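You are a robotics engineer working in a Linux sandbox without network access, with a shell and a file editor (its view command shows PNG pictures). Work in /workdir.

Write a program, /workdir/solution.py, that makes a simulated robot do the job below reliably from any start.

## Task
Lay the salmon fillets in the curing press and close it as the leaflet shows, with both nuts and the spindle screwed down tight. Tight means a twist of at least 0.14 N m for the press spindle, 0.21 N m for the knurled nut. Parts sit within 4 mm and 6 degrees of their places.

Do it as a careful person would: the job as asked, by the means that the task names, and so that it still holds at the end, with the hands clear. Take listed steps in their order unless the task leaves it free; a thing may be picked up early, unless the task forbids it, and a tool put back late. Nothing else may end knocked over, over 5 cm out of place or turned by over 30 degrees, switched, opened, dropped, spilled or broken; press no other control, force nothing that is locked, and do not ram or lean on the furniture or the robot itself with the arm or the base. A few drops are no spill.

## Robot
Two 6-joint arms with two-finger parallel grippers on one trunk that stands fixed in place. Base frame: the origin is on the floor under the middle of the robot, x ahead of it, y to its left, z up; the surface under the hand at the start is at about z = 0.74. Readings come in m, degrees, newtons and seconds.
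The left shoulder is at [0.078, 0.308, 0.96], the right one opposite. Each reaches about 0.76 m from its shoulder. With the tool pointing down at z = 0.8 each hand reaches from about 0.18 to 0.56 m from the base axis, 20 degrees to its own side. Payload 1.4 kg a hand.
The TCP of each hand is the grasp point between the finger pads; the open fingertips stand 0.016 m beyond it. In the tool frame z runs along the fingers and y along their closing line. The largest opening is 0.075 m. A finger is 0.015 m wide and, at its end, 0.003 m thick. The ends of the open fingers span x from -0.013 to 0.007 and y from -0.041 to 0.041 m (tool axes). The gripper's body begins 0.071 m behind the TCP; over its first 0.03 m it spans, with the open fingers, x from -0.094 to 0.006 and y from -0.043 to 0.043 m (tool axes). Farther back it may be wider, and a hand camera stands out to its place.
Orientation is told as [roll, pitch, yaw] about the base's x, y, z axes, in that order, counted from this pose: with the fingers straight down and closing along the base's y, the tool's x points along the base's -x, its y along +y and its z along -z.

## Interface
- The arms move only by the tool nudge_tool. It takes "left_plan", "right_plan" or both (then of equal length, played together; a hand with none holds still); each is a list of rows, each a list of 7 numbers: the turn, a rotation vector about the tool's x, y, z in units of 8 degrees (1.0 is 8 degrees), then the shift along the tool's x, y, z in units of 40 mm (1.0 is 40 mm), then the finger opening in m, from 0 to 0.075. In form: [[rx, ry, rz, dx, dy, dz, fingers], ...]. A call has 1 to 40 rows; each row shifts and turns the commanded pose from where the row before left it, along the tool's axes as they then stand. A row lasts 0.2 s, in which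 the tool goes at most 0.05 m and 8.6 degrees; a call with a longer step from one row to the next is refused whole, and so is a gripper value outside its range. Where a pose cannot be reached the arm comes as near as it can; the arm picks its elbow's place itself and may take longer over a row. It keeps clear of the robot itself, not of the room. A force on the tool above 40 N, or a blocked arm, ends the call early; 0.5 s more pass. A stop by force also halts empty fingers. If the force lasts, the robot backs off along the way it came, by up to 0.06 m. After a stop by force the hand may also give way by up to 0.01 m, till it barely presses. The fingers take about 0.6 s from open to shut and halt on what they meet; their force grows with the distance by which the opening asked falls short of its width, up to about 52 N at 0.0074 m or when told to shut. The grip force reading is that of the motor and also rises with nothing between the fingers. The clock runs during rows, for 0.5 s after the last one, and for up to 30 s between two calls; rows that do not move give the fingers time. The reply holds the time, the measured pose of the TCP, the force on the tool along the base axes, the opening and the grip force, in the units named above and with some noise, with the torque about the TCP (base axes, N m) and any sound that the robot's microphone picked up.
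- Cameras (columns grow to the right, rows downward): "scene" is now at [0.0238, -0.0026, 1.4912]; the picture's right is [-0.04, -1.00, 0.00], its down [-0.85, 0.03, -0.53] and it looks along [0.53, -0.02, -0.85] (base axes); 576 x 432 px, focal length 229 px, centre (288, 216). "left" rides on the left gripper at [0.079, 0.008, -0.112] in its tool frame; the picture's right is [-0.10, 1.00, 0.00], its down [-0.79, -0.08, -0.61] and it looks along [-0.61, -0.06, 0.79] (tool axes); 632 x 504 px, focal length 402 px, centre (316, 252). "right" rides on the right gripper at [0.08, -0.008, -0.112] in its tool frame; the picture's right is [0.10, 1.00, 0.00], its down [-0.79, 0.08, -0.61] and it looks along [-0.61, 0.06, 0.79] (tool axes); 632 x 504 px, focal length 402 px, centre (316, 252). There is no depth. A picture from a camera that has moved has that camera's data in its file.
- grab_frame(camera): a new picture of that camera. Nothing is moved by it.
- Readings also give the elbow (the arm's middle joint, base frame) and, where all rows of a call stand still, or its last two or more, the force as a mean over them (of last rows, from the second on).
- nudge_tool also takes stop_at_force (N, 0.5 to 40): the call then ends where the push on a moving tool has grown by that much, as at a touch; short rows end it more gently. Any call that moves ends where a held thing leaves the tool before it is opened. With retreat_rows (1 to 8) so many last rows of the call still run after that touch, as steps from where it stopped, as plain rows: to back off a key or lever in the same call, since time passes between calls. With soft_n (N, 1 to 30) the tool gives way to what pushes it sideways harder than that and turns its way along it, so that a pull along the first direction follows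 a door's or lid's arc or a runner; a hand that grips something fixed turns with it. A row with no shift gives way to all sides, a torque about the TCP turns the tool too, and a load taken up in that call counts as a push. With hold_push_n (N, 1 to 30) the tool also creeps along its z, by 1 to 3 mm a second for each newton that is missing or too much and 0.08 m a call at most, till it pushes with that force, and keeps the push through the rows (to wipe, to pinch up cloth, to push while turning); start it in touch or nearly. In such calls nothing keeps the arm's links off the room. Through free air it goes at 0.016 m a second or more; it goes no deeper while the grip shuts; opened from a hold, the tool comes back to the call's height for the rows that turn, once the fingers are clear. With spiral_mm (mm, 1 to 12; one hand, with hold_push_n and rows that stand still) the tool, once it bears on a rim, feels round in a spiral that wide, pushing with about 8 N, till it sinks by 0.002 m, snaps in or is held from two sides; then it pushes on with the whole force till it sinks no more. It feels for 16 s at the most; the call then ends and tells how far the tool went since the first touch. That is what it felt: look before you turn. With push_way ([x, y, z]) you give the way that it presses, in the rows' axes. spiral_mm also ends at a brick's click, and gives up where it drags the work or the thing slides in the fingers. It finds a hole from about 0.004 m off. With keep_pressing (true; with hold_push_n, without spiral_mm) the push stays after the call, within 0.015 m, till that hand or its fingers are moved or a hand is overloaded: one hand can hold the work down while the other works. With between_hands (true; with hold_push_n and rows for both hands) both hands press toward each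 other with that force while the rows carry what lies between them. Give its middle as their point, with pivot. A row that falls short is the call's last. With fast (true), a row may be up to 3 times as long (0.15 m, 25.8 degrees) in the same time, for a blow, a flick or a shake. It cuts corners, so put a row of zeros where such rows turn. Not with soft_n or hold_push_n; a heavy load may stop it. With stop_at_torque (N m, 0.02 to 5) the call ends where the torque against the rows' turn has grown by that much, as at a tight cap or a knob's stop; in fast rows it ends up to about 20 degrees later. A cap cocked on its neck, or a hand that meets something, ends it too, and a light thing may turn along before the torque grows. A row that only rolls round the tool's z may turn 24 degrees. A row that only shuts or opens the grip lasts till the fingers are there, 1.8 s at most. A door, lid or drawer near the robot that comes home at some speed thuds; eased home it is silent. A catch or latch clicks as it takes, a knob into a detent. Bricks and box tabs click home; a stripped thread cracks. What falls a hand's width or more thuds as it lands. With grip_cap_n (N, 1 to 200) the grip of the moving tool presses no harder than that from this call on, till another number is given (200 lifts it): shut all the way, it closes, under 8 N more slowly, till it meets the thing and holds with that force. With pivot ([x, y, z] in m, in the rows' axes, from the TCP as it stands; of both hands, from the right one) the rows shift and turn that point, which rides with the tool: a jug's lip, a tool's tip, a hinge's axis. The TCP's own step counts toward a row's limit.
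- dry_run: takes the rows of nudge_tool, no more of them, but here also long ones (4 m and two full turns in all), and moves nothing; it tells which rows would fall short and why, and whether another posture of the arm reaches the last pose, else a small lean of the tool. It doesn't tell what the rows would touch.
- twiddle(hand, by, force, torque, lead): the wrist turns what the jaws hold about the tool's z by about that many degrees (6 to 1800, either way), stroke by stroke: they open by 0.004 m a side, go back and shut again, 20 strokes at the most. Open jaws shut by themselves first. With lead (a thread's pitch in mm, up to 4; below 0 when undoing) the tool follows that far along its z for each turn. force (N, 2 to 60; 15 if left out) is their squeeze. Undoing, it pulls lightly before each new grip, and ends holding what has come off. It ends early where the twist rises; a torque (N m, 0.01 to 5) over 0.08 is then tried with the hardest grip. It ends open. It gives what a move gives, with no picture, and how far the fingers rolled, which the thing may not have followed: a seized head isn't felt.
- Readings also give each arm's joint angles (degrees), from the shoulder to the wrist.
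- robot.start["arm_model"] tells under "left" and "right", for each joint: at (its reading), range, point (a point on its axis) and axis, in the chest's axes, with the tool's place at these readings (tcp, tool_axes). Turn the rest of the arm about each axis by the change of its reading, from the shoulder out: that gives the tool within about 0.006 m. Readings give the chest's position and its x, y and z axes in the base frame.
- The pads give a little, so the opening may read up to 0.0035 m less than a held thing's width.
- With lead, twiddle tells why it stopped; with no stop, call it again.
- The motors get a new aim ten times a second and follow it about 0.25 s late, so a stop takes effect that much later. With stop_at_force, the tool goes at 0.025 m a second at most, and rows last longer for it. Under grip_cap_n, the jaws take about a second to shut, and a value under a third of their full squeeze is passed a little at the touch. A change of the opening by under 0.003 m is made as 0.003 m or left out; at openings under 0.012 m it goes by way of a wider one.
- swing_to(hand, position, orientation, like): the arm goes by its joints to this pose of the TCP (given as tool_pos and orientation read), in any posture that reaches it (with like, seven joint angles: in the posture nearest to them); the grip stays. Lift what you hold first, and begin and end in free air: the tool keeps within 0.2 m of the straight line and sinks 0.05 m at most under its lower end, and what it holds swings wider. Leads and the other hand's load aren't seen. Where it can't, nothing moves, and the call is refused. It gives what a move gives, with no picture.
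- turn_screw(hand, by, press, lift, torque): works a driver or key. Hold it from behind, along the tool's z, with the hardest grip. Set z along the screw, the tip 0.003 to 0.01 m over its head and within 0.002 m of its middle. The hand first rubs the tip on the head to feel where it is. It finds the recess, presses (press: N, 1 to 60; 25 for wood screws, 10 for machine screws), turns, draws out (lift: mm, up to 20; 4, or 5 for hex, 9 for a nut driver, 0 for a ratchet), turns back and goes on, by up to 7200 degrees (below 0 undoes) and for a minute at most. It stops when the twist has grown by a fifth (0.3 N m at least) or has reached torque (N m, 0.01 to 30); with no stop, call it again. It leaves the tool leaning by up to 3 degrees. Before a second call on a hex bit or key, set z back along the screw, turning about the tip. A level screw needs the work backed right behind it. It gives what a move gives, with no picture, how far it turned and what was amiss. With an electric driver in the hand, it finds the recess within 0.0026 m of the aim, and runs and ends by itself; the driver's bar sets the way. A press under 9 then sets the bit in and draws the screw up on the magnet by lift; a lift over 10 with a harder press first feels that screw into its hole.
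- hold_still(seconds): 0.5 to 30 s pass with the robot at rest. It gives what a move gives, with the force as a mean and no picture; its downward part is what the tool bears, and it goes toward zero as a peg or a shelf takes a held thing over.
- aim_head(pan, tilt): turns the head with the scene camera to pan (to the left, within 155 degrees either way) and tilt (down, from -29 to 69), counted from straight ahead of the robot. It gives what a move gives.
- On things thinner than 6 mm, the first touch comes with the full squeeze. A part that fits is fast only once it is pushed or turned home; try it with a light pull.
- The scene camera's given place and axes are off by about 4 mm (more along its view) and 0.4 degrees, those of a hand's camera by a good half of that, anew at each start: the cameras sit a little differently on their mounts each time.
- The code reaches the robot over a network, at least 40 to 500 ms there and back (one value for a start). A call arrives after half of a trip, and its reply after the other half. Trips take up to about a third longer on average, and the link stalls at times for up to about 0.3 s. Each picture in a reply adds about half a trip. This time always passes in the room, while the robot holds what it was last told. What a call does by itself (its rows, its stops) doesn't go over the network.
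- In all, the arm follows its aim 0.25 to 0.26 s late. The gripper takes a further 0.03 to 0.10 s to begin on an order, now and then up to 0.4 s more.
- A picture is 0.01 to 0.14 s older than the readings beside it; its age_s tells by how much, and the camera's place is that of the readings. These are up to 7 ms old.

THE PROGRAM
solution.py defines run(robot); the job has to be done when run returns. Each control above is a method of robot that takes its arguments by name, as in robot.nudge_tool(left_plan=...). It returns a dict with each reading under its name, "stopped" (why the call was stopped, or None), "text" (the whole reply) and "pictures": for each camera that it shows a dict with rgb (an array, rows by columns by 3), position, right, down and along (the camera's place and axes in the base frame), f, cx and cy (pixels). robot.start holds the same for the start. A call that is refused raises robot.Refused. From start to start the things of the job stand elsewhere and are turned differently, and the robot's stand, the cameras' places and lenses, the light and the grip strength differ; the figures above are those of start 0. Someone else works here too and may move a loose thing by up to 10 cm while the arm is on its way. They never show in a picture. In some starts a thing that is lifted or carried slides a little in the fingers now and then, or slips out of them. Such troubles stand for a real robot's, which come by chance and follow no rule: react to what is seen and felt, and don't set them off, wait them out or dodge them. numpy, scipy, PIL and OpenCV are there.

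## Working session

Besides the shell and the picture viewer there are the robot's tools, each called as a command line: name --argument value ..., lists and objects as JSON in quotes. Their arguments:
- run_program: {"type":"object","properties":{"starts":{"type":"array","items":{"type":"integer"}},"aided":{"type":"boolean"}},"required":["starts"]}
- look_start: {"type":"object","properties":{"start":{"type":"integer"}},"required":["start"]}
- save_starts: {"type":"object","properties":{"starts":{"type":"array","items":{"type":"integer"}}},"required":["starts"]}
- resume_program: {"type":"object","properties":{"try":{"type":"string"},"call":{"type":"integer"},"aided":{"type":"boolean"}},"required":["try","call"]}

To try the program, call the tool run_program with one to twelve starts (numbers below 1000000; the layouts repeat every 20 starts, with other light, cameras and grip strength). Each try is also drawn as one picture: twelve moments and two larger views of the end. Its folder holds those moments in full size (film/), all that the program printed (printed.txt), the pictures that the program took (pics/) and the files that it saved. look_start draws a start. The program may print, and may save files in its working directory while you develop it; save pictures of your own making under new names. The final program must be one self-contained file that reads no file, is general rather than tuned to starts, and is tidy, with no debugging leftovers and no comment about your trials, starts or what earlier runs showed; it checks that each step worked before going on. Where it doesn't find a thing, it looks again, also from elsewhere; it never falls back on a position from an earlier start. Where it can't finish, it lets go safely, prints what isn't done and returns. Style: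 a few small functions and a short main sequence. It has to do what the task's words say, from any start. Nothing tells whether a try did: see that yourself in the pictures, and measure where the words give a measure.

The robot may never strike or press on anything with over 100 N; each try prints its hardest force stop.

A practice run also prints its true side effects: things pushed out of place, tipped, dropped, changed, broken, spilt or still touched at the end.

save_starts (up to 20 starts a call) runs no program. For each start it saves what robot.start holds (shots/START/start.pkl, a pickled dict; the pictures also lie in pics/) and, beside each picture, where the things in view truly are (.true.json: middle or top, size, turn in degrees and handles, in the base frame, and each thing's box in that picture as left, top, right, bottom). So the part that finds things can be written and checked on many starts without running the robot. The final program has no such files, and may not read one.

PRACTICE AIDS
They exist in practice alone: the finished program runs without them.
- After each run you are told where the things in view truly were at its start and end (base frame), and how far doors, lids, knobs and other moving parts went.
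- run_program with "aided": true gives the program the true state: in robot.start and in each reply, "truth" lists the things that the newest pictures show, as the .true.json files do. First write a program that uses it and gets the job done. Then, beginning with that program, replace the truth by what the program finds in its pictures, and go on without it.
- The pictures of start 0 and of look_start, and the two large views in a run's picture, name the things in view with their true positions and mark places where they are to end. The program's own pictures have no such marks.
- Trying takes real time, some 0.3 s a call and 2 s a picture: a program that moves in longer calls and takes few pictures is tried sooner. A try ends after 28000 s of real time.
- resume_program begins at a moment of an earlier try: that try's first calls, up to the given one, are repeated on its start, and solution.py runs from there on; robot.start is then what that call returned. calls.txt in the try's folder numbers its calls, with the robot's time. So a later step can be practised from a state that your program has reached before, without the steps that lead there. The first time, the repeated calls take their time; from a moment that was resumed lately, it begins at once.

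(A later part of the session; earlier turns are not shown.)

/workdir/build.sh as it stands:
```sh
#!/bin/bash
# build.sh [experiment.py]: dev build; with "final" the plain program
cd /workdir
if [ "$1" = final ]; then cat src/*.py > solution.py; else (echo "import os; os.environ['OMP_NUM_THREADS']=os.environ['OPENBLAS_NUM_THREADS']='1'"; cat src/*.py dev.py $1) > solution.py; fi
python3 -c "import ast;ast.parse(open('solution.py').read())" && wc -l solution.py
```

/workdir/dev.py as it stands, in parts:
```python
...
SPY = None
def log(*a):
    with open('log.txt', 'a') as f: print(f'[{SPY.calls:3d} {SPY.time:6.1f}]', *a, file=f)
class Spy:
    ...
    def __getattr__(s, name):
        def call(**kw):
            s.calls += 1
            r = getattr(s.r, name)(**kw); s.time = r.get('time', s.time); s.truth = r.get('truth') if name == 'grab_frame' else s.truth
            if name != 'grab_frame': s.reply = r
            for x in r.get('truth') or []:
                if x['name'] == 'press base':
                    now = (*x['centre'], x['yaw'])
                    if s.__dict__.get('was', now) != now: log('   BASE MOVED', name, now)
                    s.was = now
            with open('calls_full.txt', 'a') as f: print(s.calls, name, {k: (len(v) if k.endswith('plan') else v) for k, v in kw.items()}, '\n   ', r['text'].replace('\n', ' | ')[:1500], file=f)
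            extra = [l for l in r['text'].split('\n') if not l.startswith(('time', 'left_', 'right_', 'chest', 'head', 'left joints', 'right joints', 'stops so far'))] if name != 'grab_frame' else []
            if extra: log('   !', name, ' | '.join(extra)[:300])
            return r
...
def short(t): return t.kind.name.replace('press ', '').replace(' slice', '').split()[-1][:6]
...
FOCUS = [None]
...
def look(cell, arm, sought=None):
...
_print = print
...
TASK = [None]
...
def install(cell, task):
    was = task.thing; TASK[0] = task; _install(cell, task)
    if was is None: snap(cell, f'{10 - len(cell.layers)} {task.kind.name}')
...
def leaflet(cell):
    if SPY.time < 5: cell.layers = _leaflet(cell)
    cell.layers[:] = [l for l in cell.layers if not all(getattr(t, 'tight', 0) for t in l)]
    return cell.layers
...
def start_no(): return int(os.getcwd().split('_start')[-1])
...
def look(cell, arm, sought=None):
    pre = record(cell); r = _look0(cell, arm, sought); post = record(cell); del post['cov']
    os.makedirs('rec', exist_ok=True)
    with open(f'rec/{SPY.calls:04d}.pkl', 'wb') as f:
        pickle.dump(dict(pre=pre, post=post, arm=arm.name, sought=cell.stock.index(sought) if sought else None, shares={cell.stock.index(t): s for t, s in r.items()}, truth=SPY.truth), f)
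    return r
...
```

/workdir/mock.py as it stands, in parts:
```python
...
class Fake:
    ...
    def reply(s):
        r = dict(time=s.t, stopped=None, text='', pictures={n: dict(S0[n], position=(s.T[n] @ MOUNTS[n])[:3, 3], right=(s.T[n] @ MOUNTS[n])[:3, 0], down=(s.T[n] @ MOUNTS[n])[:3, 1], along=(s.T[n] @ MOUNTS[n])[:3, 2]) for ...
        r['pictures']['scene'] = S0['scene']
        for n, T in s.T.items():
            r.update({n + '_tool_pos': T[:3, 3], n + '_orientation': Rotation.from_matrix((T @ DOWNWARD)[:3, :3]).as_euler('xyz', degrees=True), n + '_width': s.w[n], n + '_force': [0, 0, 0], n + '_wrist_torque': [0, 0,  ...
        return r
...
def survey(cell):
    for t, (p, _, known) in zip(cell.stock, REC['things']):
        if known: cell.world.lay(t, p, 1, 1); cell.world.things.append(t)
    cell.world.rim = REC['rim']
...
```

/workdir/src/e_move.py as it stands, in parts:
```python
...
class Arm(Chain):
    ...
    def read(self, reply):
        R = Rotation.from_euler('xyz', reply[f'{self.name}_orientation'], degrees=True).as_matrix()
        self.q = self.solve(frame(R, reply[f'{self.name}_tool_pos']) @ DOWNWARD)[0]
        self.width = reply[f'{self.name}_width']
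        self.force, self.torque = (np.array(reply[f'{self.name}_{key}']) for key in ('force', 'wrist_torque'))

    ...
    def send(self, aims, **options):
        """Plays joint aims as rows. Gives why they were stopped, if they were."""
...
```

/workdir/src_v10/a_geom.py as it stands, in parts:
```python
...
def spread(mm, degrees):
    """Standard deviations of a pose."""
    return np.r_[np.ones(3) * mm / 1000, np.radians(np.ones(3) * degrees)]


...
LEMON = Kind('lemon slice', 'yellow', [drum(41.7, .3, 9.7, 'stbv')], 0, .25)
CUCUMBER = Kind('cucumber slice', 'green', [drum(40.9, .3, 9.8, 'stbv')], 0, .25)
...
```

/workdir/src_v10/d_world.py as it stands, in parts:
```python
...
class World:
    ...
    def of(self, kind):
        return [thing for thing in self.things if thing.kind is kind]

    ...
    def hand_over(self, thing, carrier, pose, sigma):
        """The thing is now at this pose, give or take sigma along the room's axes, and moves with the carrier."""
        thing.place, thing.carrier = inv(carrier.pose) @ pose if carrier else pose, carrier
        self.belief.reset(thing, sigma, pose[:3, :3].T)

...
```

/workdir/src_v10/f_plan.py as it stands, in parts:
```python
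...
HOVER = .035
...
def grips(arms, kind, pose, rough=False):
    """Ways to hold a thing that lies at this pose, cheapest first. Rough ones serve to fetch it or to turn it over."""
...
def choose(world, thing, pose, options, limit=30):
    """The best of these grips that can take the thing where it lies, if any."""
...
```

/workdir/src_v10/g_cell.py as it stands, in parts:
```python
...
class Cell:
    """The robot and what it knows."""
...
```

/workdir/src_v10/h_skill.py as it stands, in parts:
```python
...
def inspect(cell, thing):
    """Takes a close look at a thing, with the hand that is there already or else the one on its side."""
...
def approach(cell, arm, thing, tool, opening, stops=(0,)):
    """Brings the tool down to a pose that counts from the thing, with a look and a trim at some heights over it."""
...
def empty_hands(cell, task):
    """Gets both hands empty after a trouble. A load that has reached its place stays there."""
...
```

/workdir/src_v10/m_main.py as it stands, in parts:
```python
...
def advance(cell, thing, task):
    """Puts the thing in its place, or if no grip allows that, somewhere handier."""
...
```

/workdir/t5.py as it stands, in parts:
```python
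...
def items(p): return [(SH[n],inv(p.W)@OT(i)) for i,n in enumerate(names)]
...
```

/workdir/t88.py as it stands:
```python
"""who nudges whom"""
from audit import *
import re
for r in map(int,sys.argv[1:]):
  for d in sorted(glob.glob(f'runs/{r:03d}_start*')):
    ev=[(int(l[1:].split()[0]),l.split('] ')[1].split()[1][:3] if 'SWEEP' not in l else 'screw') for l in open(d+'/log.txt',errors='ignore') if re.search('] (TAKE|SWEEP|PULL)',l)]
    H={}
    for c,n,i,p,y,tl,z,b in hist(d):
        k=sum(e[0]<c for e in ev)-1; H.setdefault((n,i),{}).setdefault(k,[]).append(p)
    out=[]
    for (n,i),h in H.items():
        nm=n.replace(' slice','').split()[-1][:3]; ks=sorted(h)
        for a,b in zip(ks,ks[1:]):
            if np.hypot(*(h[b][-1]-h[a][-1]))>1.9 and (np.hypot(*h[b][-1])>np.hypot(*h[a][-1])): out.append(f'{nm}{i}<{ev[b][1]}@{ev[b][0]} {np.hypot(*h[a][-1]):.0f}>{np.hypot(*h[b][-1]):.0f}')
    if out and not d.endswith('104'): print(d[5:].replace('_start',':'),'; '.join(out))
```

```bash
cd /workdir && cat lk.py t87.py; grep -a -n "sachet" runs/033_start111/log.txt | sed -E 's/ +/ /g' | cut -c1-150 | head -40
```

```text
"""loads a recorded look into a cell of the current source"""
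from lib import *
class _R:
    def __init__(s): s.start = pickle.load(open('/workdir/shots/0/start.pkl', 'rb'))
_CELL = Cell(_R()); _C = {}
def picfile(run, call):
    if run not in _C:
        calls = [int(l.split()[0]) for l in open(run + '/calls_full.txt') if l[0].isdigit() and l.split()[1] == 'grab_frame']
        fs = sorted(glob.glob(run + '/pics/*.png'), key=lambda f: int(os.path.basename(f).split('_')[0]))
        _C[run] = dict(zip(calls[::-1], fs[::-1]))
    return _C[run][call]
def rundir(r, s): return f'/workdir/runs/{r:03d}_start{s}'
def looks(r, s): return sorted(int(os.path.basename(f)[:4]) for f in glob.glob(rundir(r, s) + '/rec/*.pkl'))
def recd(r, s, call): return pickle.load(open(f'{rundir(r, s)}/rec/{call:04d}.pkl', 'rb'))
def load(r, s, call, when='pre', view=True):
    R = recd(r, s, call); st = R[when]; cell = _CELL; w = cell.world
    w.belief.cov = R['pre']['cov'].astype(float); cell.head.error, cell.head.told, cell.head.white = st['head']; w.rim = st['rim']
    for a, d in zip(cell.arms, st['arms']):
        a.__dict__.update(d); a.error = a.error.copy(); a.load = None if d['load'] is None else cell.stock[d['load']]
        if r <= 33:
            e = a.error; L = a.links(a.q); old = shift(*e[10:13]) @ a.stance() @ a.links(a.q + np.degrees(e[:6] + np.r_[0, e[6:10] * a.weight(L, a.axes(L)), 0]))[6] @ twist(e[16:])
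            e[16:] = 0; e[16:] = untwist(inv(a.tool) @ old)
    car = {None: None, 'left': cell.arms[0], 'right': cell.arms[1], 'base': cell.base}
    for t, (p, c, _) in zip(cell.stock, st['things']): t.place, t.carrier = p.copy(), car[c]
    w.things = [t for t, x in zip(cell.stock, st['things']) if x[2]]
    arm = car[R['arm']]
    if not view: return cell, arm, None, R
    if os.path.isdir(rundir(r, s) + '/pics'):
        f = picfile(rundir(r, s), call)
        v = View(dict({k: np.array(v) if isinstance(v, list) else v for k, v in json.load(open(f[:-3] + 'json')).items()}, rgb=cv2.imread(f)[..., ::-1].copy()), arm)
    else:
        im = cv2.imread(f'{rundir(r, s)}/d{call:04d}.jpg'); d = im.astype(int) - cv2.medianBlur(im, 7); b, g, rr = d.transpose(2, 0, 1)
        m = ((g - (b + rr) / 2 > 18) | (rr - (b + g) / 2 > 18)).astype(np.uint8)
        im = cv2.inpaint(im, cv2.dilate(m, np.ones((3, 3))), 2, cv2.INPAINT_TELEA)
        im = cv2.resize(im, None, fx=.5, fy=.5, interpolation=cv2.INTER_CUBIC); T = arm.links(R['post']['arms'][cell.arms.index(arm)]['q'])[6] @ MOUNTS[arm.name]
        p = dict(pickle.load(open(f'/workdir/shots/{s % 20}/start.pkl', 'rb'))['pictures'][arm.name], rgb=im[..., ::-1].copy(), position=T[:3, 3], right=T[:3, 0], down=T[:3, 1], along=T[:3, 2])
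        v = View(p, arm)
    arm.mask_hand(v); arm.other.mask_hand(v)
    return cell, arm, v, R
def crop(v, things, t, S=4, pad=25, dots=True):
    im = overlay(v, things, S, only=[t]) if dots else cv2.resize(v.rgb[..., ::-1], None, fx=S, fy=S, interpolation=cv2.INTER_CUBIC)
    u = v.project(apply(t.pose, t.kind.skin)); a = np.clip(u.min(0) - pad, 0, [632, 504]).astype(int) * S; b = np.clip(u.max(0) + pad, 0, [632, 504]).astype(int) * S
    return im[a[1]:b[1], a[0]:b[0]]
from lk import *
ims=[]
for x in sys.argv[3:]:
    s,c=map(int,x.split(':')); cell,arm,v,R=load(int(sys.argv[1]),s,c,'post'); t=cell.stock[int(sys.argv[2])]
    im=crop(v,cell.world.things,t,4,22); k=300/max(im.shape[:2]); im=cv2.resize(im,None,fx=k,fy=k,interpolation=cv2.INTER_AREA); o=np.zeros((300,300,3),np.uint8); o[:im.shape[0],:im.shape[1]]=im[:300,:300]; cv2.putText(o,x,(2,14),0,.5,(0,255,255)); ims.append(o)
ims+=[0*o]*(-len(ims)%4*(len(ims)>4)); cv2.imwrite('pics/a.png',np.vstack([np.hstack(ims[i:i+4]) for i in range(0,len(ims),4)]))
15:[ 38 94.3] look l 0.4s w24.2 dish 0.76 err[ 0. -2. 0.] tilt 0/0 | low: sachet0.5
35:[ 70 153.3] look l 0.4s w74.9 dish 0.82 err[ 0. -1. -0.] tilt 0/0 off [-0.7 1.8 0.2] turn -0.2 lean 0.1 | low: sachet0.4
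61:[106 222.4] view l sachet dist 0.23 az 132 el 66 1s
62:[108 227.2] look l 0.2s w74.9 sachet 0.99 err[-0. 0. 0.] tilt 0/0 | low: dish0.5
63:[108 227.2] TAKE sachet [319.3 7.1 740.1] right cost 0.6 w22 lean 0 tilt -0 swing 0 open 35 at [0. 0. 9.5]
64:[112 239.9] look r 0.2s w35.1 sachet 0.92 err[-0. 0. 1.] tilt 0/0 | low:
66:[115 244.6] look r 0.1s w35.1 sachet 0.88 err[-0. 0. 1.] tilt 0/0 | low:
68:[120 253.3] look r 0.2s w21.8 sachet 0.92 err[0. 0. 1.] tilt 1/0 inhand [-0.7 0. 19.3] | low:
69:[124 260.2] look r 0.6s w21.8 sachet 1.00 err[ 0. -0. 2.] tilt 0/1 inhand [-0.6 0. 19.4] off [ 0.9 2.1 25.7] turn -0.3 lean 0.2 | low:
70:[124 260.2] view l sachet dist 0.36 az 103 el 21 1s
71:[126 267.3] look r 0.4s w21.8 sachet 1.00 err[-0. -0. 2.] tilt 1/1 inhand [-0.4 0. 19.5] off [ 1. 2.1 25.6] turn -0.3 lean 0.6 | low: plate0.5
72:[127 267.3] look l 0.4s w74.9 sachet 0.84 err[ 0. -0. 1.] tilt 1/1 inhand [-0.6 -0. 19.7] off [ 0.8 2.1 25.3] turn -0.4 lean 1.3 | low:
74:[130 273.2] look r 0.4s w21.8 sachet 1.00 err[-0. -0. 1.] tilt 1/1 inhand [-0.5 -0. 19.7] off [-3.1 -3.8 6.2] turn 0.0 lean 0.8 | low:
75:[131 273.2] look l 0.4s w74.9 sachet 1.00 err[-0. -0. 1.] tilt 1/1 inhand [-0.6 -0. 19.9] off [-3.2 -3.8 6. ] turn 0.0 lean 1.1 | low:
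77:[134 278.3] look r 0.5s w21.8 sachet 0.97 err[ 0. -0. 1.] tilt 0/0 inhand [-0.5 -0. 19.9] off [0.6 0. 5.7] turn -0.2 lean 0.3 | low:
78:[135 278.3] look l 0.4s w74.9 sachet 1.00 err[ 1. -0. 1.] tilt 1/0 inhand [-0.7 -0. 20.3] off [0.4 0. 5.4] turn -0.3 lean 0.8 | low:
79:[137 281.7] look r 0.5s w21.8 sachet 0.81 err[-0. 0. -0.] tilt 0/1 inhand [-0.7 -0. 20.2] off [1.1 0.9 2.6] turn 0.2 lean 0.5 | low:
80:[138 281.7] look l 0.4s w74.9 sachet 1.00 err[-0. 0. 0.] tilt 1/1 inhand [-0.5 -0.1 20.1] off [1.3 0.9 2.9] turn 0.2 lean 1.1 | low:
82:[142 288.9] look l 0.4s w74.9 sachet 0.96 err[ 1. -4. 2.] tilt 0/0 off [1.7 4.8 1.7] turn 0.4 lean 0.2 | low:
83:[143 295.1] view r sachet dist 0.23 az -175 el 66 2s
84:[145 299.0] look r 0.5s w74.9 sachet 0.89 err[-0. -1. 3.] tilt 0/0 off [2.3 1.6 2.7] turn 0.5 lean 0.3 | low:
85:[145 299.0] SEATED sachet [2.3 1.6 2.7] turn 0.5 lean 0.3
86:[146 301.3] SNAP 2 juniper sachet
104:[183 373.5] look r 0.9s w46.0 fillet 0.83 err[-2. -0. 0.] tilt 1/1 inhand [13.9 -0.3 22.5] off [ 0.5 0.6 30.9] turn 0.9 lean 0.9 | low: beam0.5 sa
106:[185 379.2] look r 0.9s w46.0 fillet 0.85 err[-2. -1. 0.] tilt 1/1 inhand [13.9 -0.5 22.4] off [ 0.5 0.8 31.1] turn 1.3 lean 0.9 | low: sachet0.5
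135:[234 480.0] look l 0.3s w69.7 fillet 0.89 err[1. 0. 0.] tilt 0/0 | low: rack0.0 sachet0.1
147:[260 526.2] look r 0.4s w74.9 fillet 0.87 err[ 0. -1. 0.] tilt 0/0 off [ 1.4 0.4 -0.1] turn 0.3 lean 0.1 | low: sachet0.3
152:[266 542.8] NOT SEATED sachet [-3.2 -0.1 2.2] turn 0.5 lean 8.9
153:[266 542.8] view l sachet dist 0.23 az 138 el 42 2s
154:[268 547.1] look l 0.6s w74.9 sachet 0.92 err[4. 1. 2.] tilt 9/0 off [-2.5 -0.1 1.6] turn 0.3 lean 8.9 | low:
155:[268 547.1] NOT SEATED sachet [-2.5 -0.1 1.6] turn 0.3 lean 8.9
156:[268 547.1] TAKE sachet [467.1 -64.4 777.8] right cost 3.7 w22 lean 9 tilt 10 swing 0 open 29 at [-12. 0. 9.5]
157:[273 562.3] look r 0.8s w28.9 sachet 0.68 err[4. 0. 1.] tilt 9/0 off [-2.9 0.4 1.2] turn 0.3 lean 9.0 | low:
158:[275 565.7] look r 0.6s w28.9 sachet 0.78 err[4. 0. 1.] tilt 9/0 off [-2.9 0.4 1.2] turn 0.4 lean 9.0 | low:
160:[279 572.2] look r 1.1s w28.9 sachet 0.50 err[4. 0. 1.] tilt 9/0 off [-2.9 0.4 1.2] turn 0.4 lean 9.0 | low: sachet0.5
162:[284 580.6] look r 0.6s w23.9 sachet 0.74 err[ 4. -0. 1.] tilt 9/1 inhand [-11.5 -0.1 20.7] off [-0.8 2.8 34.4] turn -0.3 lean 9.4 | low:
163:[288 585.8] look r 0.6s w23.9 sachet 0.77 err[ 4. -0. 1.] tilt 0/9 inhand [-11.1 -0.1 20.7] off [-1.5 2.3 30.2] turn 0.0 lean 0.4 | low:
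164:[288 585.8] view l sachet dist 0.36 az 103 el 21 0s
165:[290 592.6] look r 0.6s w23.9 sachet 0.84 err[ 4. -0. 2.] tilt 1/9 inhand [-11. -0.1 20.5] off [-1.4 2.2 30.4] turn -0.0 lean 0.8 | low:
166:[291 592.6] look l 0.4s w74.9 sachet 0.83 err[ 4. -0. 1.] tilt 1/9 inhand [-11.4 -0.1 21.2] off [-1.9 2.2 29.8] turn -0.1 lean 0.6 | low:
```

```bash
cd /workdir && python3 t87.py 33 19 111:108 111:142 111:145 111:183 111:260 111:268 111:273 111:279
```

```text
(no output)
```

View /workdir/pics/a.png

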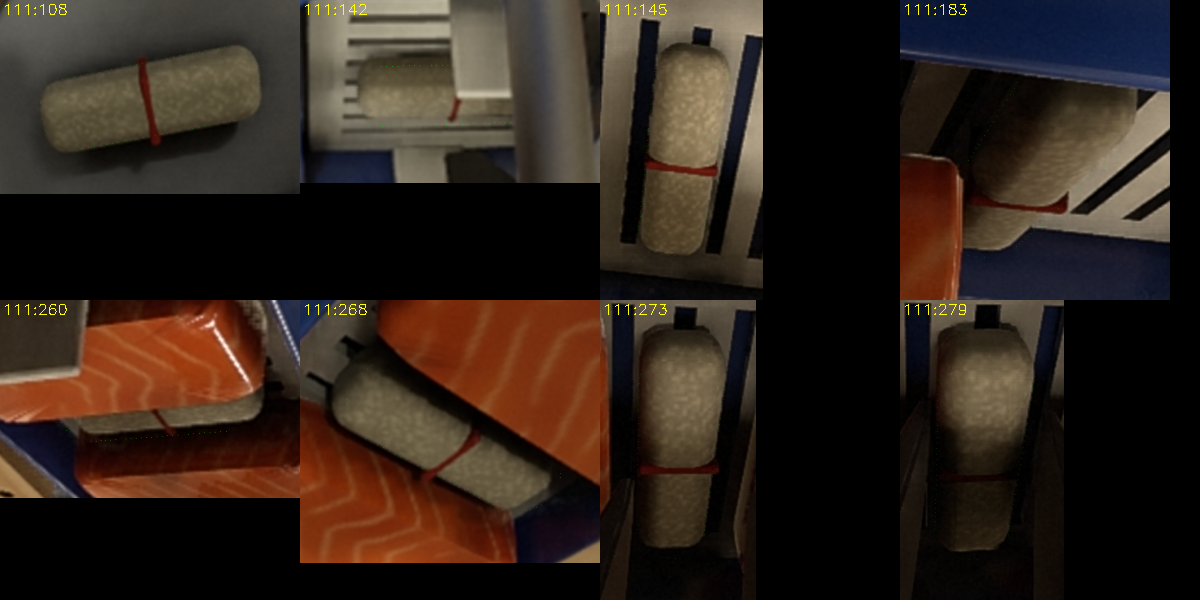

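```bash
cd /workdir && grep -a -h "BASE MOVED" runs/033_start*/log.txt | awk '{print $(NF-4)}' | sort | uniq -c; cat t89.py; python3 t89.py 2>&1 | head -40 | cut -c1-250; cat x0.py | wc
```

```text
     53 nudge_tool
from lk import *
import audit
np.set_printoptions(precision=1,suppress=True,linewidth=200)
for r,s,c0 in ((33,103,157),(33,103,256),(33,108,242),(33,1,332),(33,113,190),(33,115,156),(33,118,163),(30,16,196),(30,11,204)):
    H={c:p for c,n,i,p,y,tl,z,b in audit.hist(rundir(r,s)) if n=='drain rack'}; last=None; prev=None
    print(r,s,[l.split('cost')[1].strip()[:60] for l in open(rundir(r,s)+'/log.txt',errors='ignore') if 'TAKE' in l and int(l[1:].split()[0])==c0])
    for c in looks(r,s):
        if c0<=c<=c0+44 and c in H:
            cell,arm,_,R=load(r,s,c,'post',False); a=min(cell.arms,key=lambda a:norm((a.tool-cell.base.pose)[:3,3])); rack=cell.stock[5]
            h=apply(a.tool,hand_spheres(round(a.width,3))[:,:3]); d=[k.kind.distance(apply(inv(k.pose),h)).min()*1000 for k in (rack,cell.stock[2])]
            line=f"  {c} rack {H[c].round()} tcp {((inv(cell.base.pose)@a.tool)[:3,3]*1000).round()} w{a.width*1000:.0f} gaps {np.array(d)}"
            if last is not None and norm(H[c]-last)>1.3: print(prev); print(line); last=H[c]
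            if last is None: last=H[c]
            prev=line
33 103 ['4.4 w48 lean 0 tilt 45 swing 0 open 61 at [ 0.  0. 18.]']
  190 rack [ 1. -0.] tcp [-46.   6.  67.] w46 gaps [ 5.5 15.6]
  194 rack [4. 0.] tcp [-48.   4. 104.] w53 gaps [ 5.8 31.4]
33 103 ['9.3 w48 lean 0 tilt 45 swing 0 open 55 at [-12.   0.  16.]']
  290 rack [4. 0.] tcp [44. 19. 58.] w46 gaps [ 5.1 12.4]
  294 rack [-2.  1.] tcp [48. 15. 94.] w51 gaps [ 0.9 21. ]
33 108 ['5.2 w48 lean 1 tilt 50 swing 0 open 70 at [ 8. -0. 18.]']
  269 rack [-0. -1.] tcp [47. 15. 64.] w46 gaps [ 6.7 14.7]
  273 rack [-3. -1.] tcp [ 46.  13. 102.] w50 gaps [ 8.2 31.3]
33 1 ['5.4 w48 lean 0 tilt 30 swing 0 open 61 at [-8.  0. 18.]']
  355 rack [-0. -2.] tcp [-47.  15.  69.] w46 gaps [ 3.8 15.3]
  361 rack [ 2. -3.] tcp [-46.  11. 103.] w51 gaps [ 9.1 30.1]
33 113 ['4.2 w48 lean 0 tilt 50 swing 0 open 70 at [ 0.  0. 18.]']
  217 rack [-1.  0.] tcp [47.  5. 65.] w46 gaps [ 4.3 12.1]
  221 rack [-3.  0.] tcp [ 48.   1. 102.] w51 gaps [ 7.6 29.4]
33 115 ['4.1 w48 lean 0 tilt 30 swing 0 open 61 at [-8.  0. 18.]']
  181 rack [1. 1.] tcp [-46.  15.  67.] w46 gaps [ 6.4 15.8]
  185 rack [3. 1.] tcp [-46.  16. 102.] w53 gaps [ 8.5 29.3]
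33 118 ['4.5 w48 lean 0 tilt 30 swing 0 open 70 at [ 8. -0. 18.]']
  190 rack [1. 1.] tcp [-48.  13.  66.] w46 gaps [ 4.4 12.8]
  196 rack [ 3. -0.] tcp [-46.  10. 103.] w53 gaps [ 9.4 29.4]
30 16 ['8.6 tilt 45 swing 0 open 52 at [ 8. -0. 18.]']
  231 rack [3. 0.] tcp [-49.  15.  65.] w46 gaps [ 5.5 10.9]
  235 rack [4. 0.] tcp [-46.  12. 100.] w53 gaps [ 7.9 27.3]
30 11 ['3.6 tilt 45 swing 0 open 61 at [ 0.  0. 18.]']
  231 rack [ 1. -0.] tcp [-46.   7.  66.] w46 gaps [ 7.1 16.7]
  235 rack [4. 1.] tcp [-48.   2. 105.] w54 gaps [ 8.6 31.8]
      0       0       0
```

```bash
cd /workdir && python3 audit.py 33; python3 t88.py 30 33 | cut -c1-220 | head -40
```

```text
0 dis 2.2 rac 1.4 sac 2.2 fil 2.4 fil 0.6 cuc 1.6 cuc 0.6 lem 1.4 lem 2.4 pla 3.6 cap 3.6 bea 0.0
1 dis 2.2 rac 3.2 sac 2.0 fil 1.4 fil 1.4 cuc 3.2 cuc 1.4 lem 0.0 lem 2.2 pla 2.0 cap 2.2 bea 0.0
2 dis 2.2 rac 1.4 sac 1.0 fil 3.2 fil 2.8 cuc 2.5 cuc 1.5 lem 0.6 lem 1.8 pla 1.4 cap 2.2 bea 1.0
9 dis 1.4 rac 3.0 sac 1.4 fil 1.2 fil 2.5 cuc 0.6 cuc 0.9 lem 1.9 lem 1.4 pla 1.0 cap 1.0 bea 1.0
103 dis 0.0 rac 2.2 sac 7.8 fil 4.8 fil 1.3 cuc 1.6 cuc 0.9 lem 0.9 lem 0.5 pla 4.5 cap 5.1 bea 0.0
104 dis 1.4 rac 3.6 sac 6.7 fil 5.2 fil 5.9 cuc 6.8 cuc 9.2 lem 5.5 lem 7.2 pla 14.0 cap 13.0 bea 1.4
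106 dis 1.0 rac 2.8 sac 1.0 fil 2.0 fil 1.4 cuc 1.0 cuc 2.2 lem 1.4 lem 2.2 pla 3.2 cap 4.1 bea 1.0
108 dis 2.2 rac 4.1 sac 3.0 fil 3.0 fil 1.1 cuc 1.3 cuc 1.4 lem 1.2 lem 1.4 pla 0.0 cap 0.0 bea 0.0
111 dis 1.4 rac 3.0 sac 6.7 fil 2.4 fil 3.0 cuc 2.1 cuc 2.4 lem 2.4 lem 1.9 pla 3.6 cap 3.6 bea 1.4
113 dis 1.0 rac 2.2 sac 1.4 fil 2.0 fil 1.4 cuc 1.8 cuc 0.9 lem 0.3 lem 2.3 pla 1.0 cap 1.0 bea 0.0
115 dis 2.0 rac 1.4 sac 2.0 fil 3.5 fil 0.8 cuc 0.5 cuc 2.2 lem 1.0 lem 0.9 pla 2.2 cap 2.2 bea 1.4
118 dis 0.0 rac 1.4 sac 1.0 fil 1.0 fil 1.0 cuc 1.4 cuc 2.0 lem 1.4 lem 1.4 pla 1.4 cap 1.4 bea 0.0
030:10 rac0<fil@232 1>3; sac0<fil@232 1>2
030:11 rac0<fil@204 1>4; sac0<fil@204 0>2; pla0<cap@489 1>3
030:12 sac0<fil@206 1>3; fil0<fil@206 1>2
030:13 sac0<fil@185 1>3; fil0<fil@185 0>2
030:14 rac0<fil@145 1>3; sac0<fil@145 0>2
030:16 dis0<fil@196 1>1; rac0<fil@162 0>2; rac0<fil@196 2>4; sac0<fil@196 2>5; fil0<fil@196 2>3
030:17 rac0<fil@141 1>3
030:19 rac0<fil@237 1>2; sac0<fil@237 1>2
030:5 rac0<fil@181 1>2; fil0<fil@181 2>3
030:6 rac0<fil@206 1>1; sac0<fil@159 1>1; fil1<screw@751 1>1; cuc1<screw@751 3>4; lem1<screw@751 2>3
033:0 rac0<fil@236 2>3; sac0<fil@275 1>2; fil0<fil@275 2>2
033:1 rac0<fil@332 2>4; sac0<fil@332 1>5
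033:103 rac0<fil@157 1>4; sac0<fil@157 3>4; sac0<fil@256 5>9; fil0<fil@256 1>4; pla0<cap@533 1>3
033:106 rac0<fil@164 2>2; cap0<nut@853 2>4
033:108 rac0<fil@242 1>3; sac0<fil@242 1>3; fil0<fil@242 1>4
033:111 rac0<fil@168 1>4; rac0<fil@307 1>3; sac0<fil@168 2>4; sac0<sac@268 2>6; sac0<fil@307 6>7; fil0<sac@268 3>3; fil1<fil@307 1>2; cuc1<nut@735 1>3; pla0<nut@735 2>4
033:113 rac0<fil@190 1>3; sac0<fil@190 1>2; fil0<fil@190 2>3
033:115 rac0<fil@156 1>3; fil0<fil@231 1>3
033:118 rac0<fil@163 1>3
033:2 fil0<nut@981 2>4; fil1<fil@422 1>3; cuc0<nut@981 2>3; pla0<cap@716 1>3
033:9 rac0<fil@274 3>3; sac0<fil@274 1>2
```

```bash
cd /workdir && python3 - <<'E'
s=open('dev.py').read()
s=s.replace("""            for x in r.get('truth') or []:
                if x['name'] == 'press base':""","""            if r.get('truth') and name != 'grab_frame':
                with open('truth.pkl', 'ab') as f: pickle.dump((s.calls, [f.name for f in traceback.extract_stack()[-14:-1]], [(x['name'], x['centre'], x['yaw'], x['tilt']) for x in r['truth']], {k: v for k, v in r.items() if k.startswith(('left_', 'right_'))}), f)
            for x in r.get('truth') or []:
                if x['name'] == 'press base':""")
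open('dev.py','w').write(s)
E
cat > x15.py <<'E'

_rise = rise
def rise(arm, height=HOVER):
    if not arm.load: _rise(arm, .006)
    _rise(arm, height)
def _run(robot):
    cell = Cell(robot); steps = leaflet(cell); cell.survey(); n = start_no()
    for step in steps[:3]:
        for task in step: install(cell, task)
    for task in steps[2][1:]:
        try:
            thing = task.thing; TASK[0] = task; cell.world.hand_over(thing, None, thing.pose, spread(1, 1)); task.tried = []
            inspect(cell, thing); advance(cell, thing, task); task.thing = None; install(cell, task)
        except Trouble as t: log('T', t); empty_hands(cell, task)
    for thing in cell.world.of(LEMON) + cell.world.of(CUCUMBER)[:1]:
        for attempt in range(2):
          try:
            inspect(cell, thing)
            grip = choose(cell.world, thing, thing.pose, grips(cell.arms, thing.kind, thing.pose))
            if not grip: break
            arm = grip.arm; FOCUS[0] = thing; approach(cell, arm, thing, grip.tool, grip.opening)
            def jaw(w, **k):
                arm.opening = w; t0 = SPY.time; s = arm.send([arm.aim] * 2, **k)
                return (round(arm.width * 1000, 1), SPY.reply[arm.name + '_grasp_force'], round(SPY.time - t0, 1))
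            res = []
            for i in range(36):
                ph, cap = (i * 5 % 6) * .0005, 1 + i // 6 % 2
                a = jaw(.048 + ph, grip_cap_n=200); b = jaw(0, grip_cap_n=cap); c = jaw(0); jaw(.055)
                res.append((ph * 1000, cap, a, b, c))
            with open('grip.txt', 'a') as f: _print(repr((arm.name, short(thing), res)), file=f)
            cell.look(arm, thing); _rise(arm); break
          except Trouble as t: log('T', t)
E
./build.sh x0.py && timeout 550 python3 mock.py 17 | tail -3; ./build.sh x15.py
```

```text
2265 solution.py
Stopped, as the knurled nut is not tight. Not done: knurled nut, knurled nut, press spindle
2297 solution.py
```

run_program --starts '[103,104,108,111,113,115]' --aided true

```text
start 103: the program ran to its end; ended at 1202 s after 833 calls; force stops 0; side effects: none; picture: runs/034_start103/film.png
truly, at the start (base frame, m): press base middle [0.517, 0.053, 0.822], turned -79.0 degrees; curing dish middle [0.435, 0.352, 0.758], turned -92.0 degrees; drain rack middle [0.568, 0.343, 0.769], turned -90.0 degrees; salmon fillet middle [0.743, -0.125, 0.753], turned 132.0 degrees; lemon slice middle [0.458, -0.331, 0.753], turned 6.0 degrees; cucumber slice middle [0.469, -0.446, 0.745], turned -91.0 degrees; salmon fillet middle [0.403, -0.2, 0.761], turned 73.0 degrees; lemon slice middle [0.384, -0.429, 0.745], turned 82.0 degrees; cucumber slice middle [0.553, -0.355, 0.745], turned -49.0 degrees; juniper sachet middle [0.353, 0.006, 0.749], turned -57.0 degrees; press plate middle [0.579, -0.201, 0.753], turned -87.0 degrees; thrust cap middle [0.766, -0.368, 0.748], turned 156.0 degrees; press beam middle [0.652, 0.04, 0.75], turned -90.0 degrees; collar middle [0.666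, 0.223, 0.744], turned -115.0 degrees; press spindle middle [0.615, -0.434, 0.756], turned 0.0 degrees; knurled nut middle [0.346, 0.072, 0.748], turned -55.0 degrees
truly, at the end (base frame, m): press base middle [0.517, 0.054, 0.822], turned -79.0 degrees; curing dish middle [0.516, 0.053, 0.782], turned 101.0 degrees; drain rack middle [0.516, 0.054, 0.797], turned -80.0 degrees; salmon fillet middle [0.509, 0.1, 0.789], turned 101.0 degrees; lemon slice middle [0.456, -0.33, 0.753], turned 10.0 degrees; cucumber slice middle [0.469, -0.446, 0.745], turned -91.0 degrees; salmon fillet middle [0.528, 0.008, 0.789], turned 101.0 degrees; lemon slice middle [0.385, -0.432, 0.745], turned 86.0 degrees; cucumber slice middle [0.557, -0.357, 0.745], turned -48.0 degrees; juniper sachet middle [0.517, 0.054, 0.785], turned -78.0 degrees; press plate middle [0.579, -0.201, 0.753], turned -87.0 degrees; thrust cap middle [0.766, -0.368, 0.748], turned 156.0 degrees; press beam middle [0.652, 0.04, 0.75], turned -90.0 degrees; collar middle [0.664, 0.408, 0.744], turned -109.0 degrees; collar middle [0.666, 0.223, 0.744], turned -115.0 degrees; press spindle middle [0.615, -0.434, 0.756], turned 0.0 degrees

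start 104: the program ran to its end; ended at 1232 s after 777 calls; force stops 0; side effects: none; picture: runs/034_start104/film.png
truly, at the start (base frame, m): press base middle [0.488, 0.037, 0.822], turned -91.0 degrees; curing dish middle [0.37, 0.308, 0.758], turned -92.0 degrees; drain rack middle [0.5, 0.312, 0.769], turned -90.0 degrees; salmon fillet middle [0.354, -0.168, 0.761], turned -83.0 degrees; lemon slice middle [0.424, -0.321, 0.753], turned 94.0 degrees; cucumber slice middle [0.31, -0.453, 0.745], turned 149.0 degrees; salmon fillet middle [0.367, -0.242, 0.761], turned -77.0 degrees; lemon slice middle [0.31, -0.372, 0.749], turned -46.0 degrees; cucumber slice middle [0.518, -0.433, 0.745], turned 21.0 degrees; juniper sachet middle [0.315, 0.044, 0.749], turned 113.0 degrees; press plate middle [0.522, -0.215, 0.753], turned -90.0 degrees; thrust cap middle [0.709, -0.184, 0.748], turned 73.0 degrees; press beam middle [0.602, 0.04, 0.75], turned -90.0 degrees; collar middle [0.596, 0.408, 0.744], turned 97.0 degrees; collar middle [0.611, 0.234, 0.744], turned -105.0 degrees; press spindle middle [0.719, -0.285, 0.756], turned 68.0 degrees
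truly, at the end (base frame, m): press base middle [0.488, 0.037, 0.822], turned -91.0 degrees; curing dish middle [0.487, 0.037, 0.782], turned 89.0 degrees; drain rack middle [0.488, 0.04, 0.797], turned -92.0 degrees; salmon fillet middle [0.487, -0.004, 0.789], turned -92.0 degrees; lemon slice middle [0.425, -0.322, 0.753], turned 93.0 degrees; cucumber slice middle [0.312, -0.453, 0.745], turned 149.0 degrees; salmon fillet middle [0.491, 0.084, 0.789], turned -91.0 degrees; lemon slice middle [0.308, -0.372, 0.749], turned -44.0 degrees; cucumber slice middle [0.518, -0.433, 0.745], turned 21.0 degrees; juniper sachet middle [0.489, 0.039, 0.785], turned 88.0 degrees; press plate middle [0.522, -0.215, 0.753], turned -90.0 degrees; thrust cap middle [0.709, -0.184, 0.748], turned 73.0 degrees; press beam middle [0.602, 0.04, 0.75], turned -90.0 degrees; collar middle [0.596, 0.408, 0.744], turned 97.0 degrees; collar middle [0.611, 0.234, 0.744], turned -105.0 degrees; press spindle middle [0.719, -0.285, 0.756], turned 68.0 degrees

start 108: the program ran to its end; ended at 1378 s after 868 calls; force stops 0; side effects: cure lemon0 broken; picture: runs/034_start108/film.png
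truly, at the start (base frame, m): press base middle [0.513, 0.095, 0.822], turned -87.0 degrees; curing dish middle [0.416, 0.36, 0.758], turned -93.0 degrees; drain rack middle [0.565, 0.36, 0.769], turned -94.0 degrees; salmon fillet middle [0.44, -0.097, 0.761], turned 101.0 degrees; lemon slice middle [0.549, -0.3, 0.745], turned 12.0 degrees; cucumber slice middle [0.387, -0.395, 0.745], turned 90.0 degrees; salmon fillet middle [0.365, -0.228, 0.761], turned -32.0 degrees; lemon slice middle [0.472, -0.345, 0.751], turned 124.0 degrees; cucumber slice middle [0.745, -0.196, 0.745], turned 124.0 degrees; juniper sachet middle [0.368, 0.117, 0.749], turned -168.0 degrees; press plate middle [0.568, -0.152, 0.753], turned -91.0 degrees; thrust cap middle [0.747, -0.278, 0.748], turned 124.0 degrees; press beam middle [0.653, 0.106, 0.75], turned -92.0 degrees; collar middle [0.447, 0.508, 0.744], turned 60.0 degrees; collar middle [0.662, 0.36, 0.744], turned -90.0 degrees; press spindle middle [0.675, -0.106, 0.756], turned 89.0 degrees
truly, at the end (base frame, m): press base middle [0.513, 0.095, 0.822], turned -87.0 degrees; curing dish middle [0.512, 0.095, 0.782], turned 93.0 degrees; drain rack middle [0.513, 0.096, 0.797], turned 91.0 degrees; salmon fillet middle [0.514, 0.051, 0.789], turned 92.0 degrees; lemon slice middle [0.554, -0.302, 0.745], turned 1.0 degrees; cucumber slice middle [0.388, -0.395, 0.745], turned 90.0 degrees; salmon fillet middle [0.511, 0.141, 0.789], turned -88.0 degrees; lemon slice middle [0.472, -0.347, 0.751], turned 119.0 degrees; cucumber slice middle [0.745, -0.196, 0.745], turned 124.0 degrees; juniper sachet middle [0.514, 0.096, 0.785], turned -89.0 degrees; press plate middle [0.568, -0.152, 0.753], turned -91.0 degrees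; thrust cap middle [0.747, -0.278, 0.748], turned 124.0 degrees; press beam middle [0.653, 0.106, 0.75], turned -92.0 degrees; collar middle [0.447, 0.508, 0.744], turned 60.0 degrees; collar middle [0.662, 0.36, 0.744], turned -90.0 degrees; press spindle middle [0.675, -0.106, 0.756], turned 89.0 degrees

start 111: the program ran to its end; ended at 1421 s after 810 calls; force stops 0; side effects: none; picture: runs/034_start111/film.png
truly, at the start (base frame, m): press base middle [0.464, -0.065, 0.822], turned -88.0 degrees; curing dish middle [0.372, 0.235, 0.758], turned -83.0 degrees; drain rack middle [0.512, 0.184, 0.769], turned -89.0 degrees; salmon fillet middle [0.719, -0.344, 0.753], turned 94.0 degrees; lemon slice middle [0.423, -0.306, 0.753], turned 154.0 degrees; cucumber slice middle [0.652, -0.251, 0.745], turned -23.0 degrees; salmon fillet middle [0.329, -0.318, 0.761], turned -108.0 degrees; lemon slice middle [0.387, -0.536, 0.745], turned 115.0 degrees; cucumber slice middle [0.303, -0.466, 0.751], turned 6.0 degrees; juniper sachet middle [0.319, 0.008, 0.749], turned -42.0 degrees; press plate middle [0.522, -0.315, 0.753], turned -90.0 degrees; thrust cap middle [0.675, -0.492, 0.748], turned -102.0 degrees; press beam middle [0.593, -0.056, 0.75], turned -94.0 degrees; collar middle [0.614, 0.245, 0.744], turned -83.0 degrees; collar middle [0.55, 0.313, 0.744], turned -156.0 degrees; press spindle middle [0.518, -0.523, 0.756], turned 110.0 degrees
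truly, at the end (base frame, m): press base middle [0.464, -0.064, 0.822], turned -88.0 degrees; curing dish middle [0.464, -0.066, 0.782], turned -88.0 degrees; drain rack middle [0.464, -0.065, 0.797], turned -89.0 degrees; salmon fillet middle [0.463, -0.017, 0.789], turned 93.0 degrees; lemon slice middle [0.424, -0.304, 0.753], turned 153.0 degrees; cucumber slice middle [0.652, -0.251, 0.745], turned -23.0 degrees; salmon fillet middle [0.466, -0.112, 0.789], turned -89.0 degrees; lemon slice middle [0.385, -0.536, 0.745], turned 117.0 degrees; cucumber slice middle [0.303, -0.467, 0.751], turned 0.0 degrees; juniper sachet middle [0.462, -0.063, 0.785], turned -89.0 degrees; press plate middle [0.522, -0.315, 0.753], turned -90.0 degrees; thrust cap middle [0.675, -0.492, 0.748], turned -102.0 degrees; press beam middle [0.593, -0.056, 0.75], turned -94.0 degrees; collar middle [0.614, 0.245, 0.744], turned -83.0 degrees; collar middle [0.55, 0.313, 0.744], turned -156.0 degrees; press spindle middle [0.518, -0.523, 0.756], turned 110.0 degrees

start 113: the program ran to its end; ended at 1203 s after 775 calls; force stops 0; side effects: none; picture: runs/034_start113/film.png
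truly, at the start (base frame, m): press base middle [0.475, 0.05, 0.822], turned -86.0 degrees; curing dish middle [0.345, 0.331, 0.758], turned -91.0 degrees; drain rack middle [0.493, 0.335, 0.769], turned -101.0 degrees; salmon fillet middle [0.703, -0.149, 0.753], turned 121.0 degrees; lemon slice middle [0.425, -0.161, 0.753], turned 123.0 degrees; cucumber slice middle [0.41, -0.288, 0.753], turned -89.0 degrees; salmon fillet middle [0.327, -0.178, 0.761], turned -35.0 degrees; lemon slice middle [0.385, -0.432, 0.745], turned 10.0 degrees; cucumber slice middle [0.537, -0.425, 0.745], turned -38.0 degrees; juniper sachet middle [0.335, -0.008, 0.749], turned 144.0 degrees; press plate middle [0.527, -0.22, 0.753], turned -89.0 degrees; thrust cap middle [0.509, -0.336, 0.748], turned -91.0 degrees; press beam middle [0.602, 0.04, 0.75], turned -90.0 degrees; collar middle [0.51, 0.518, 0.744], turned -109.0 degrees; collar middle [0.609, 0.282, 0.744], turned -92.0 degrees; press spindle middle [0.742, -0.299, 0.756], turned 131.0 degrees
truly, at the end (base frame, m): press base middle [0.475, 0.05, 0.822], turned -86.0 degrees; curing dish middle [0.474, 0.05, 0.782], turned 95.0 degrees; drain rack middle [0.476, 0.051, 0.797], turned 94.0 degrees; salmon fillet middle [0.471, 0.096, 0.789], turned 94.0 degrees; lemon slice middle [0.425, -0.159, 0.753], turned 120.0 degrees; cucumber slice middle [0.41, -0.288, 0.753], turned -89.0 degrees; salmon fillet middle [0.482, 0.005, 0.789], turned -86.0 degrees; lemon slice middle [0.386, -0.431, 0.745], turned 10.0 degrees; cucumber slice middle [0.54, -0.425, 0.745], turned -41.0 degrees; juniper sachet middle [0.475, 0.052, 0.785], turned -86.0 degrees; press plate middle [0.527, -0.22, 0.753], turned -89.0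 degrees; thrust cap middle [0.509, -0.336, 0.748], turned -91.0 degrees; press beam middle [0.602, 0.04, 0.75], turned -90.0 degrees; collar middle [0.51, 0.518, 0.744], turned -109.0 degrees; collar middle [0.609, 0.282, 0.744], turned -92.0 degrees; press spindle middle [0.742, -0.299, 0.756], turned 131.0 degrees

start 115: the program ran to its end; ended at 1229 s after 784 calls; force stops 0; side effects: none; picture: runs/034_start115/film.png
truly, at the start (base frame, m): press base middle [0.469, -0.001, 0.822], turned -91.0 degrees; curing dish middle [0.379, 0.283, 0.758], turned -88.0 degrees; drain rack middle [0.571, 0.398, 0.769], turned 91.0 degrees; salmon fillet middle [0.384, -0.41, 0.761], turned 83.0 degrees; lemon slice middle [0.435, -0.486, 0.745], turned -73.0 degrees; cucumber slice middle [0.509, -0.432, 0.745], turned 112.0 degrees; salmon fillet middle [0.364, -0.281, 0.761], turned -90.0 degrees; lemon slice middle [0.365, -0.488, 0.745], turned 152.0 degrees; cucumber slice middle [0.48, -0.326, 0.745], turned -49.0 degrees; juniper sachet middle [0.321, 0.091, 0.749], turned 153.0 degrees; press plate middle [0.633, -0.244, 0.753], turned -4.0 degrees; thrust cap middle [0.72, -0.381, 0.748], turned -135.0 degrees; press beam middle [0.593, -0.011, 0.75], turned -92.0 degrees; collar middle [0.534, 0.209, 0.744], turned 180.0 degrees; collar middle [0.516, 0.276, 0.744], turned -69.0 degrees; press spindle middle [0.482, -0.211, 0.756], turned 117.0 degrees
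truly, at the end (base frame, m): press base middle [0.469, 0.0, 0.822], turned -91.0 degrees; curing dish middle [0.47, 0.001, 0.782], turned -91.0 degrees; drain rack middle [0.47, 0.004, 0.797], turned 89.0 degrees; salmon fillet middle [0.471, 0.048, 0.789], turned 88.0 degrees; lemon slice middle [0.435, -0.487, 0.745], turned -74.0 degrees; cucumber slice middle [0.51, -0.431, 0.745], turned 113.0 degrees; salmon fillet middle [0.468, -0.044, 0.789], turned -91.0 degrees; lemon slice middle [0.363, -0.491, 0.745], turned 147.0 degrees; cucumber slice middle [0.48, -0.326, 0.745], turned -49.0 degrees; juniper sachet middle [0.468, -0.001, 0.785], turned 90.0 degrees; press plate middle [0.633, -0.244, 0.753], turned -4.0 degrees; thrust cap middle [0.72, -0.381, 0.748], turned -135.0 degrees; press beam middle [0.593, -0.011, 0.75], turned -92.0 degrees; collar middle [0.534, 0.209, 0.744], turned 180.0 degrees; collar middle [0.516, 0.276, 0.744], turned -69.0 degrees; press spindle middle [0.482, -0.211, 0.756], turned 117.0 degrees
```

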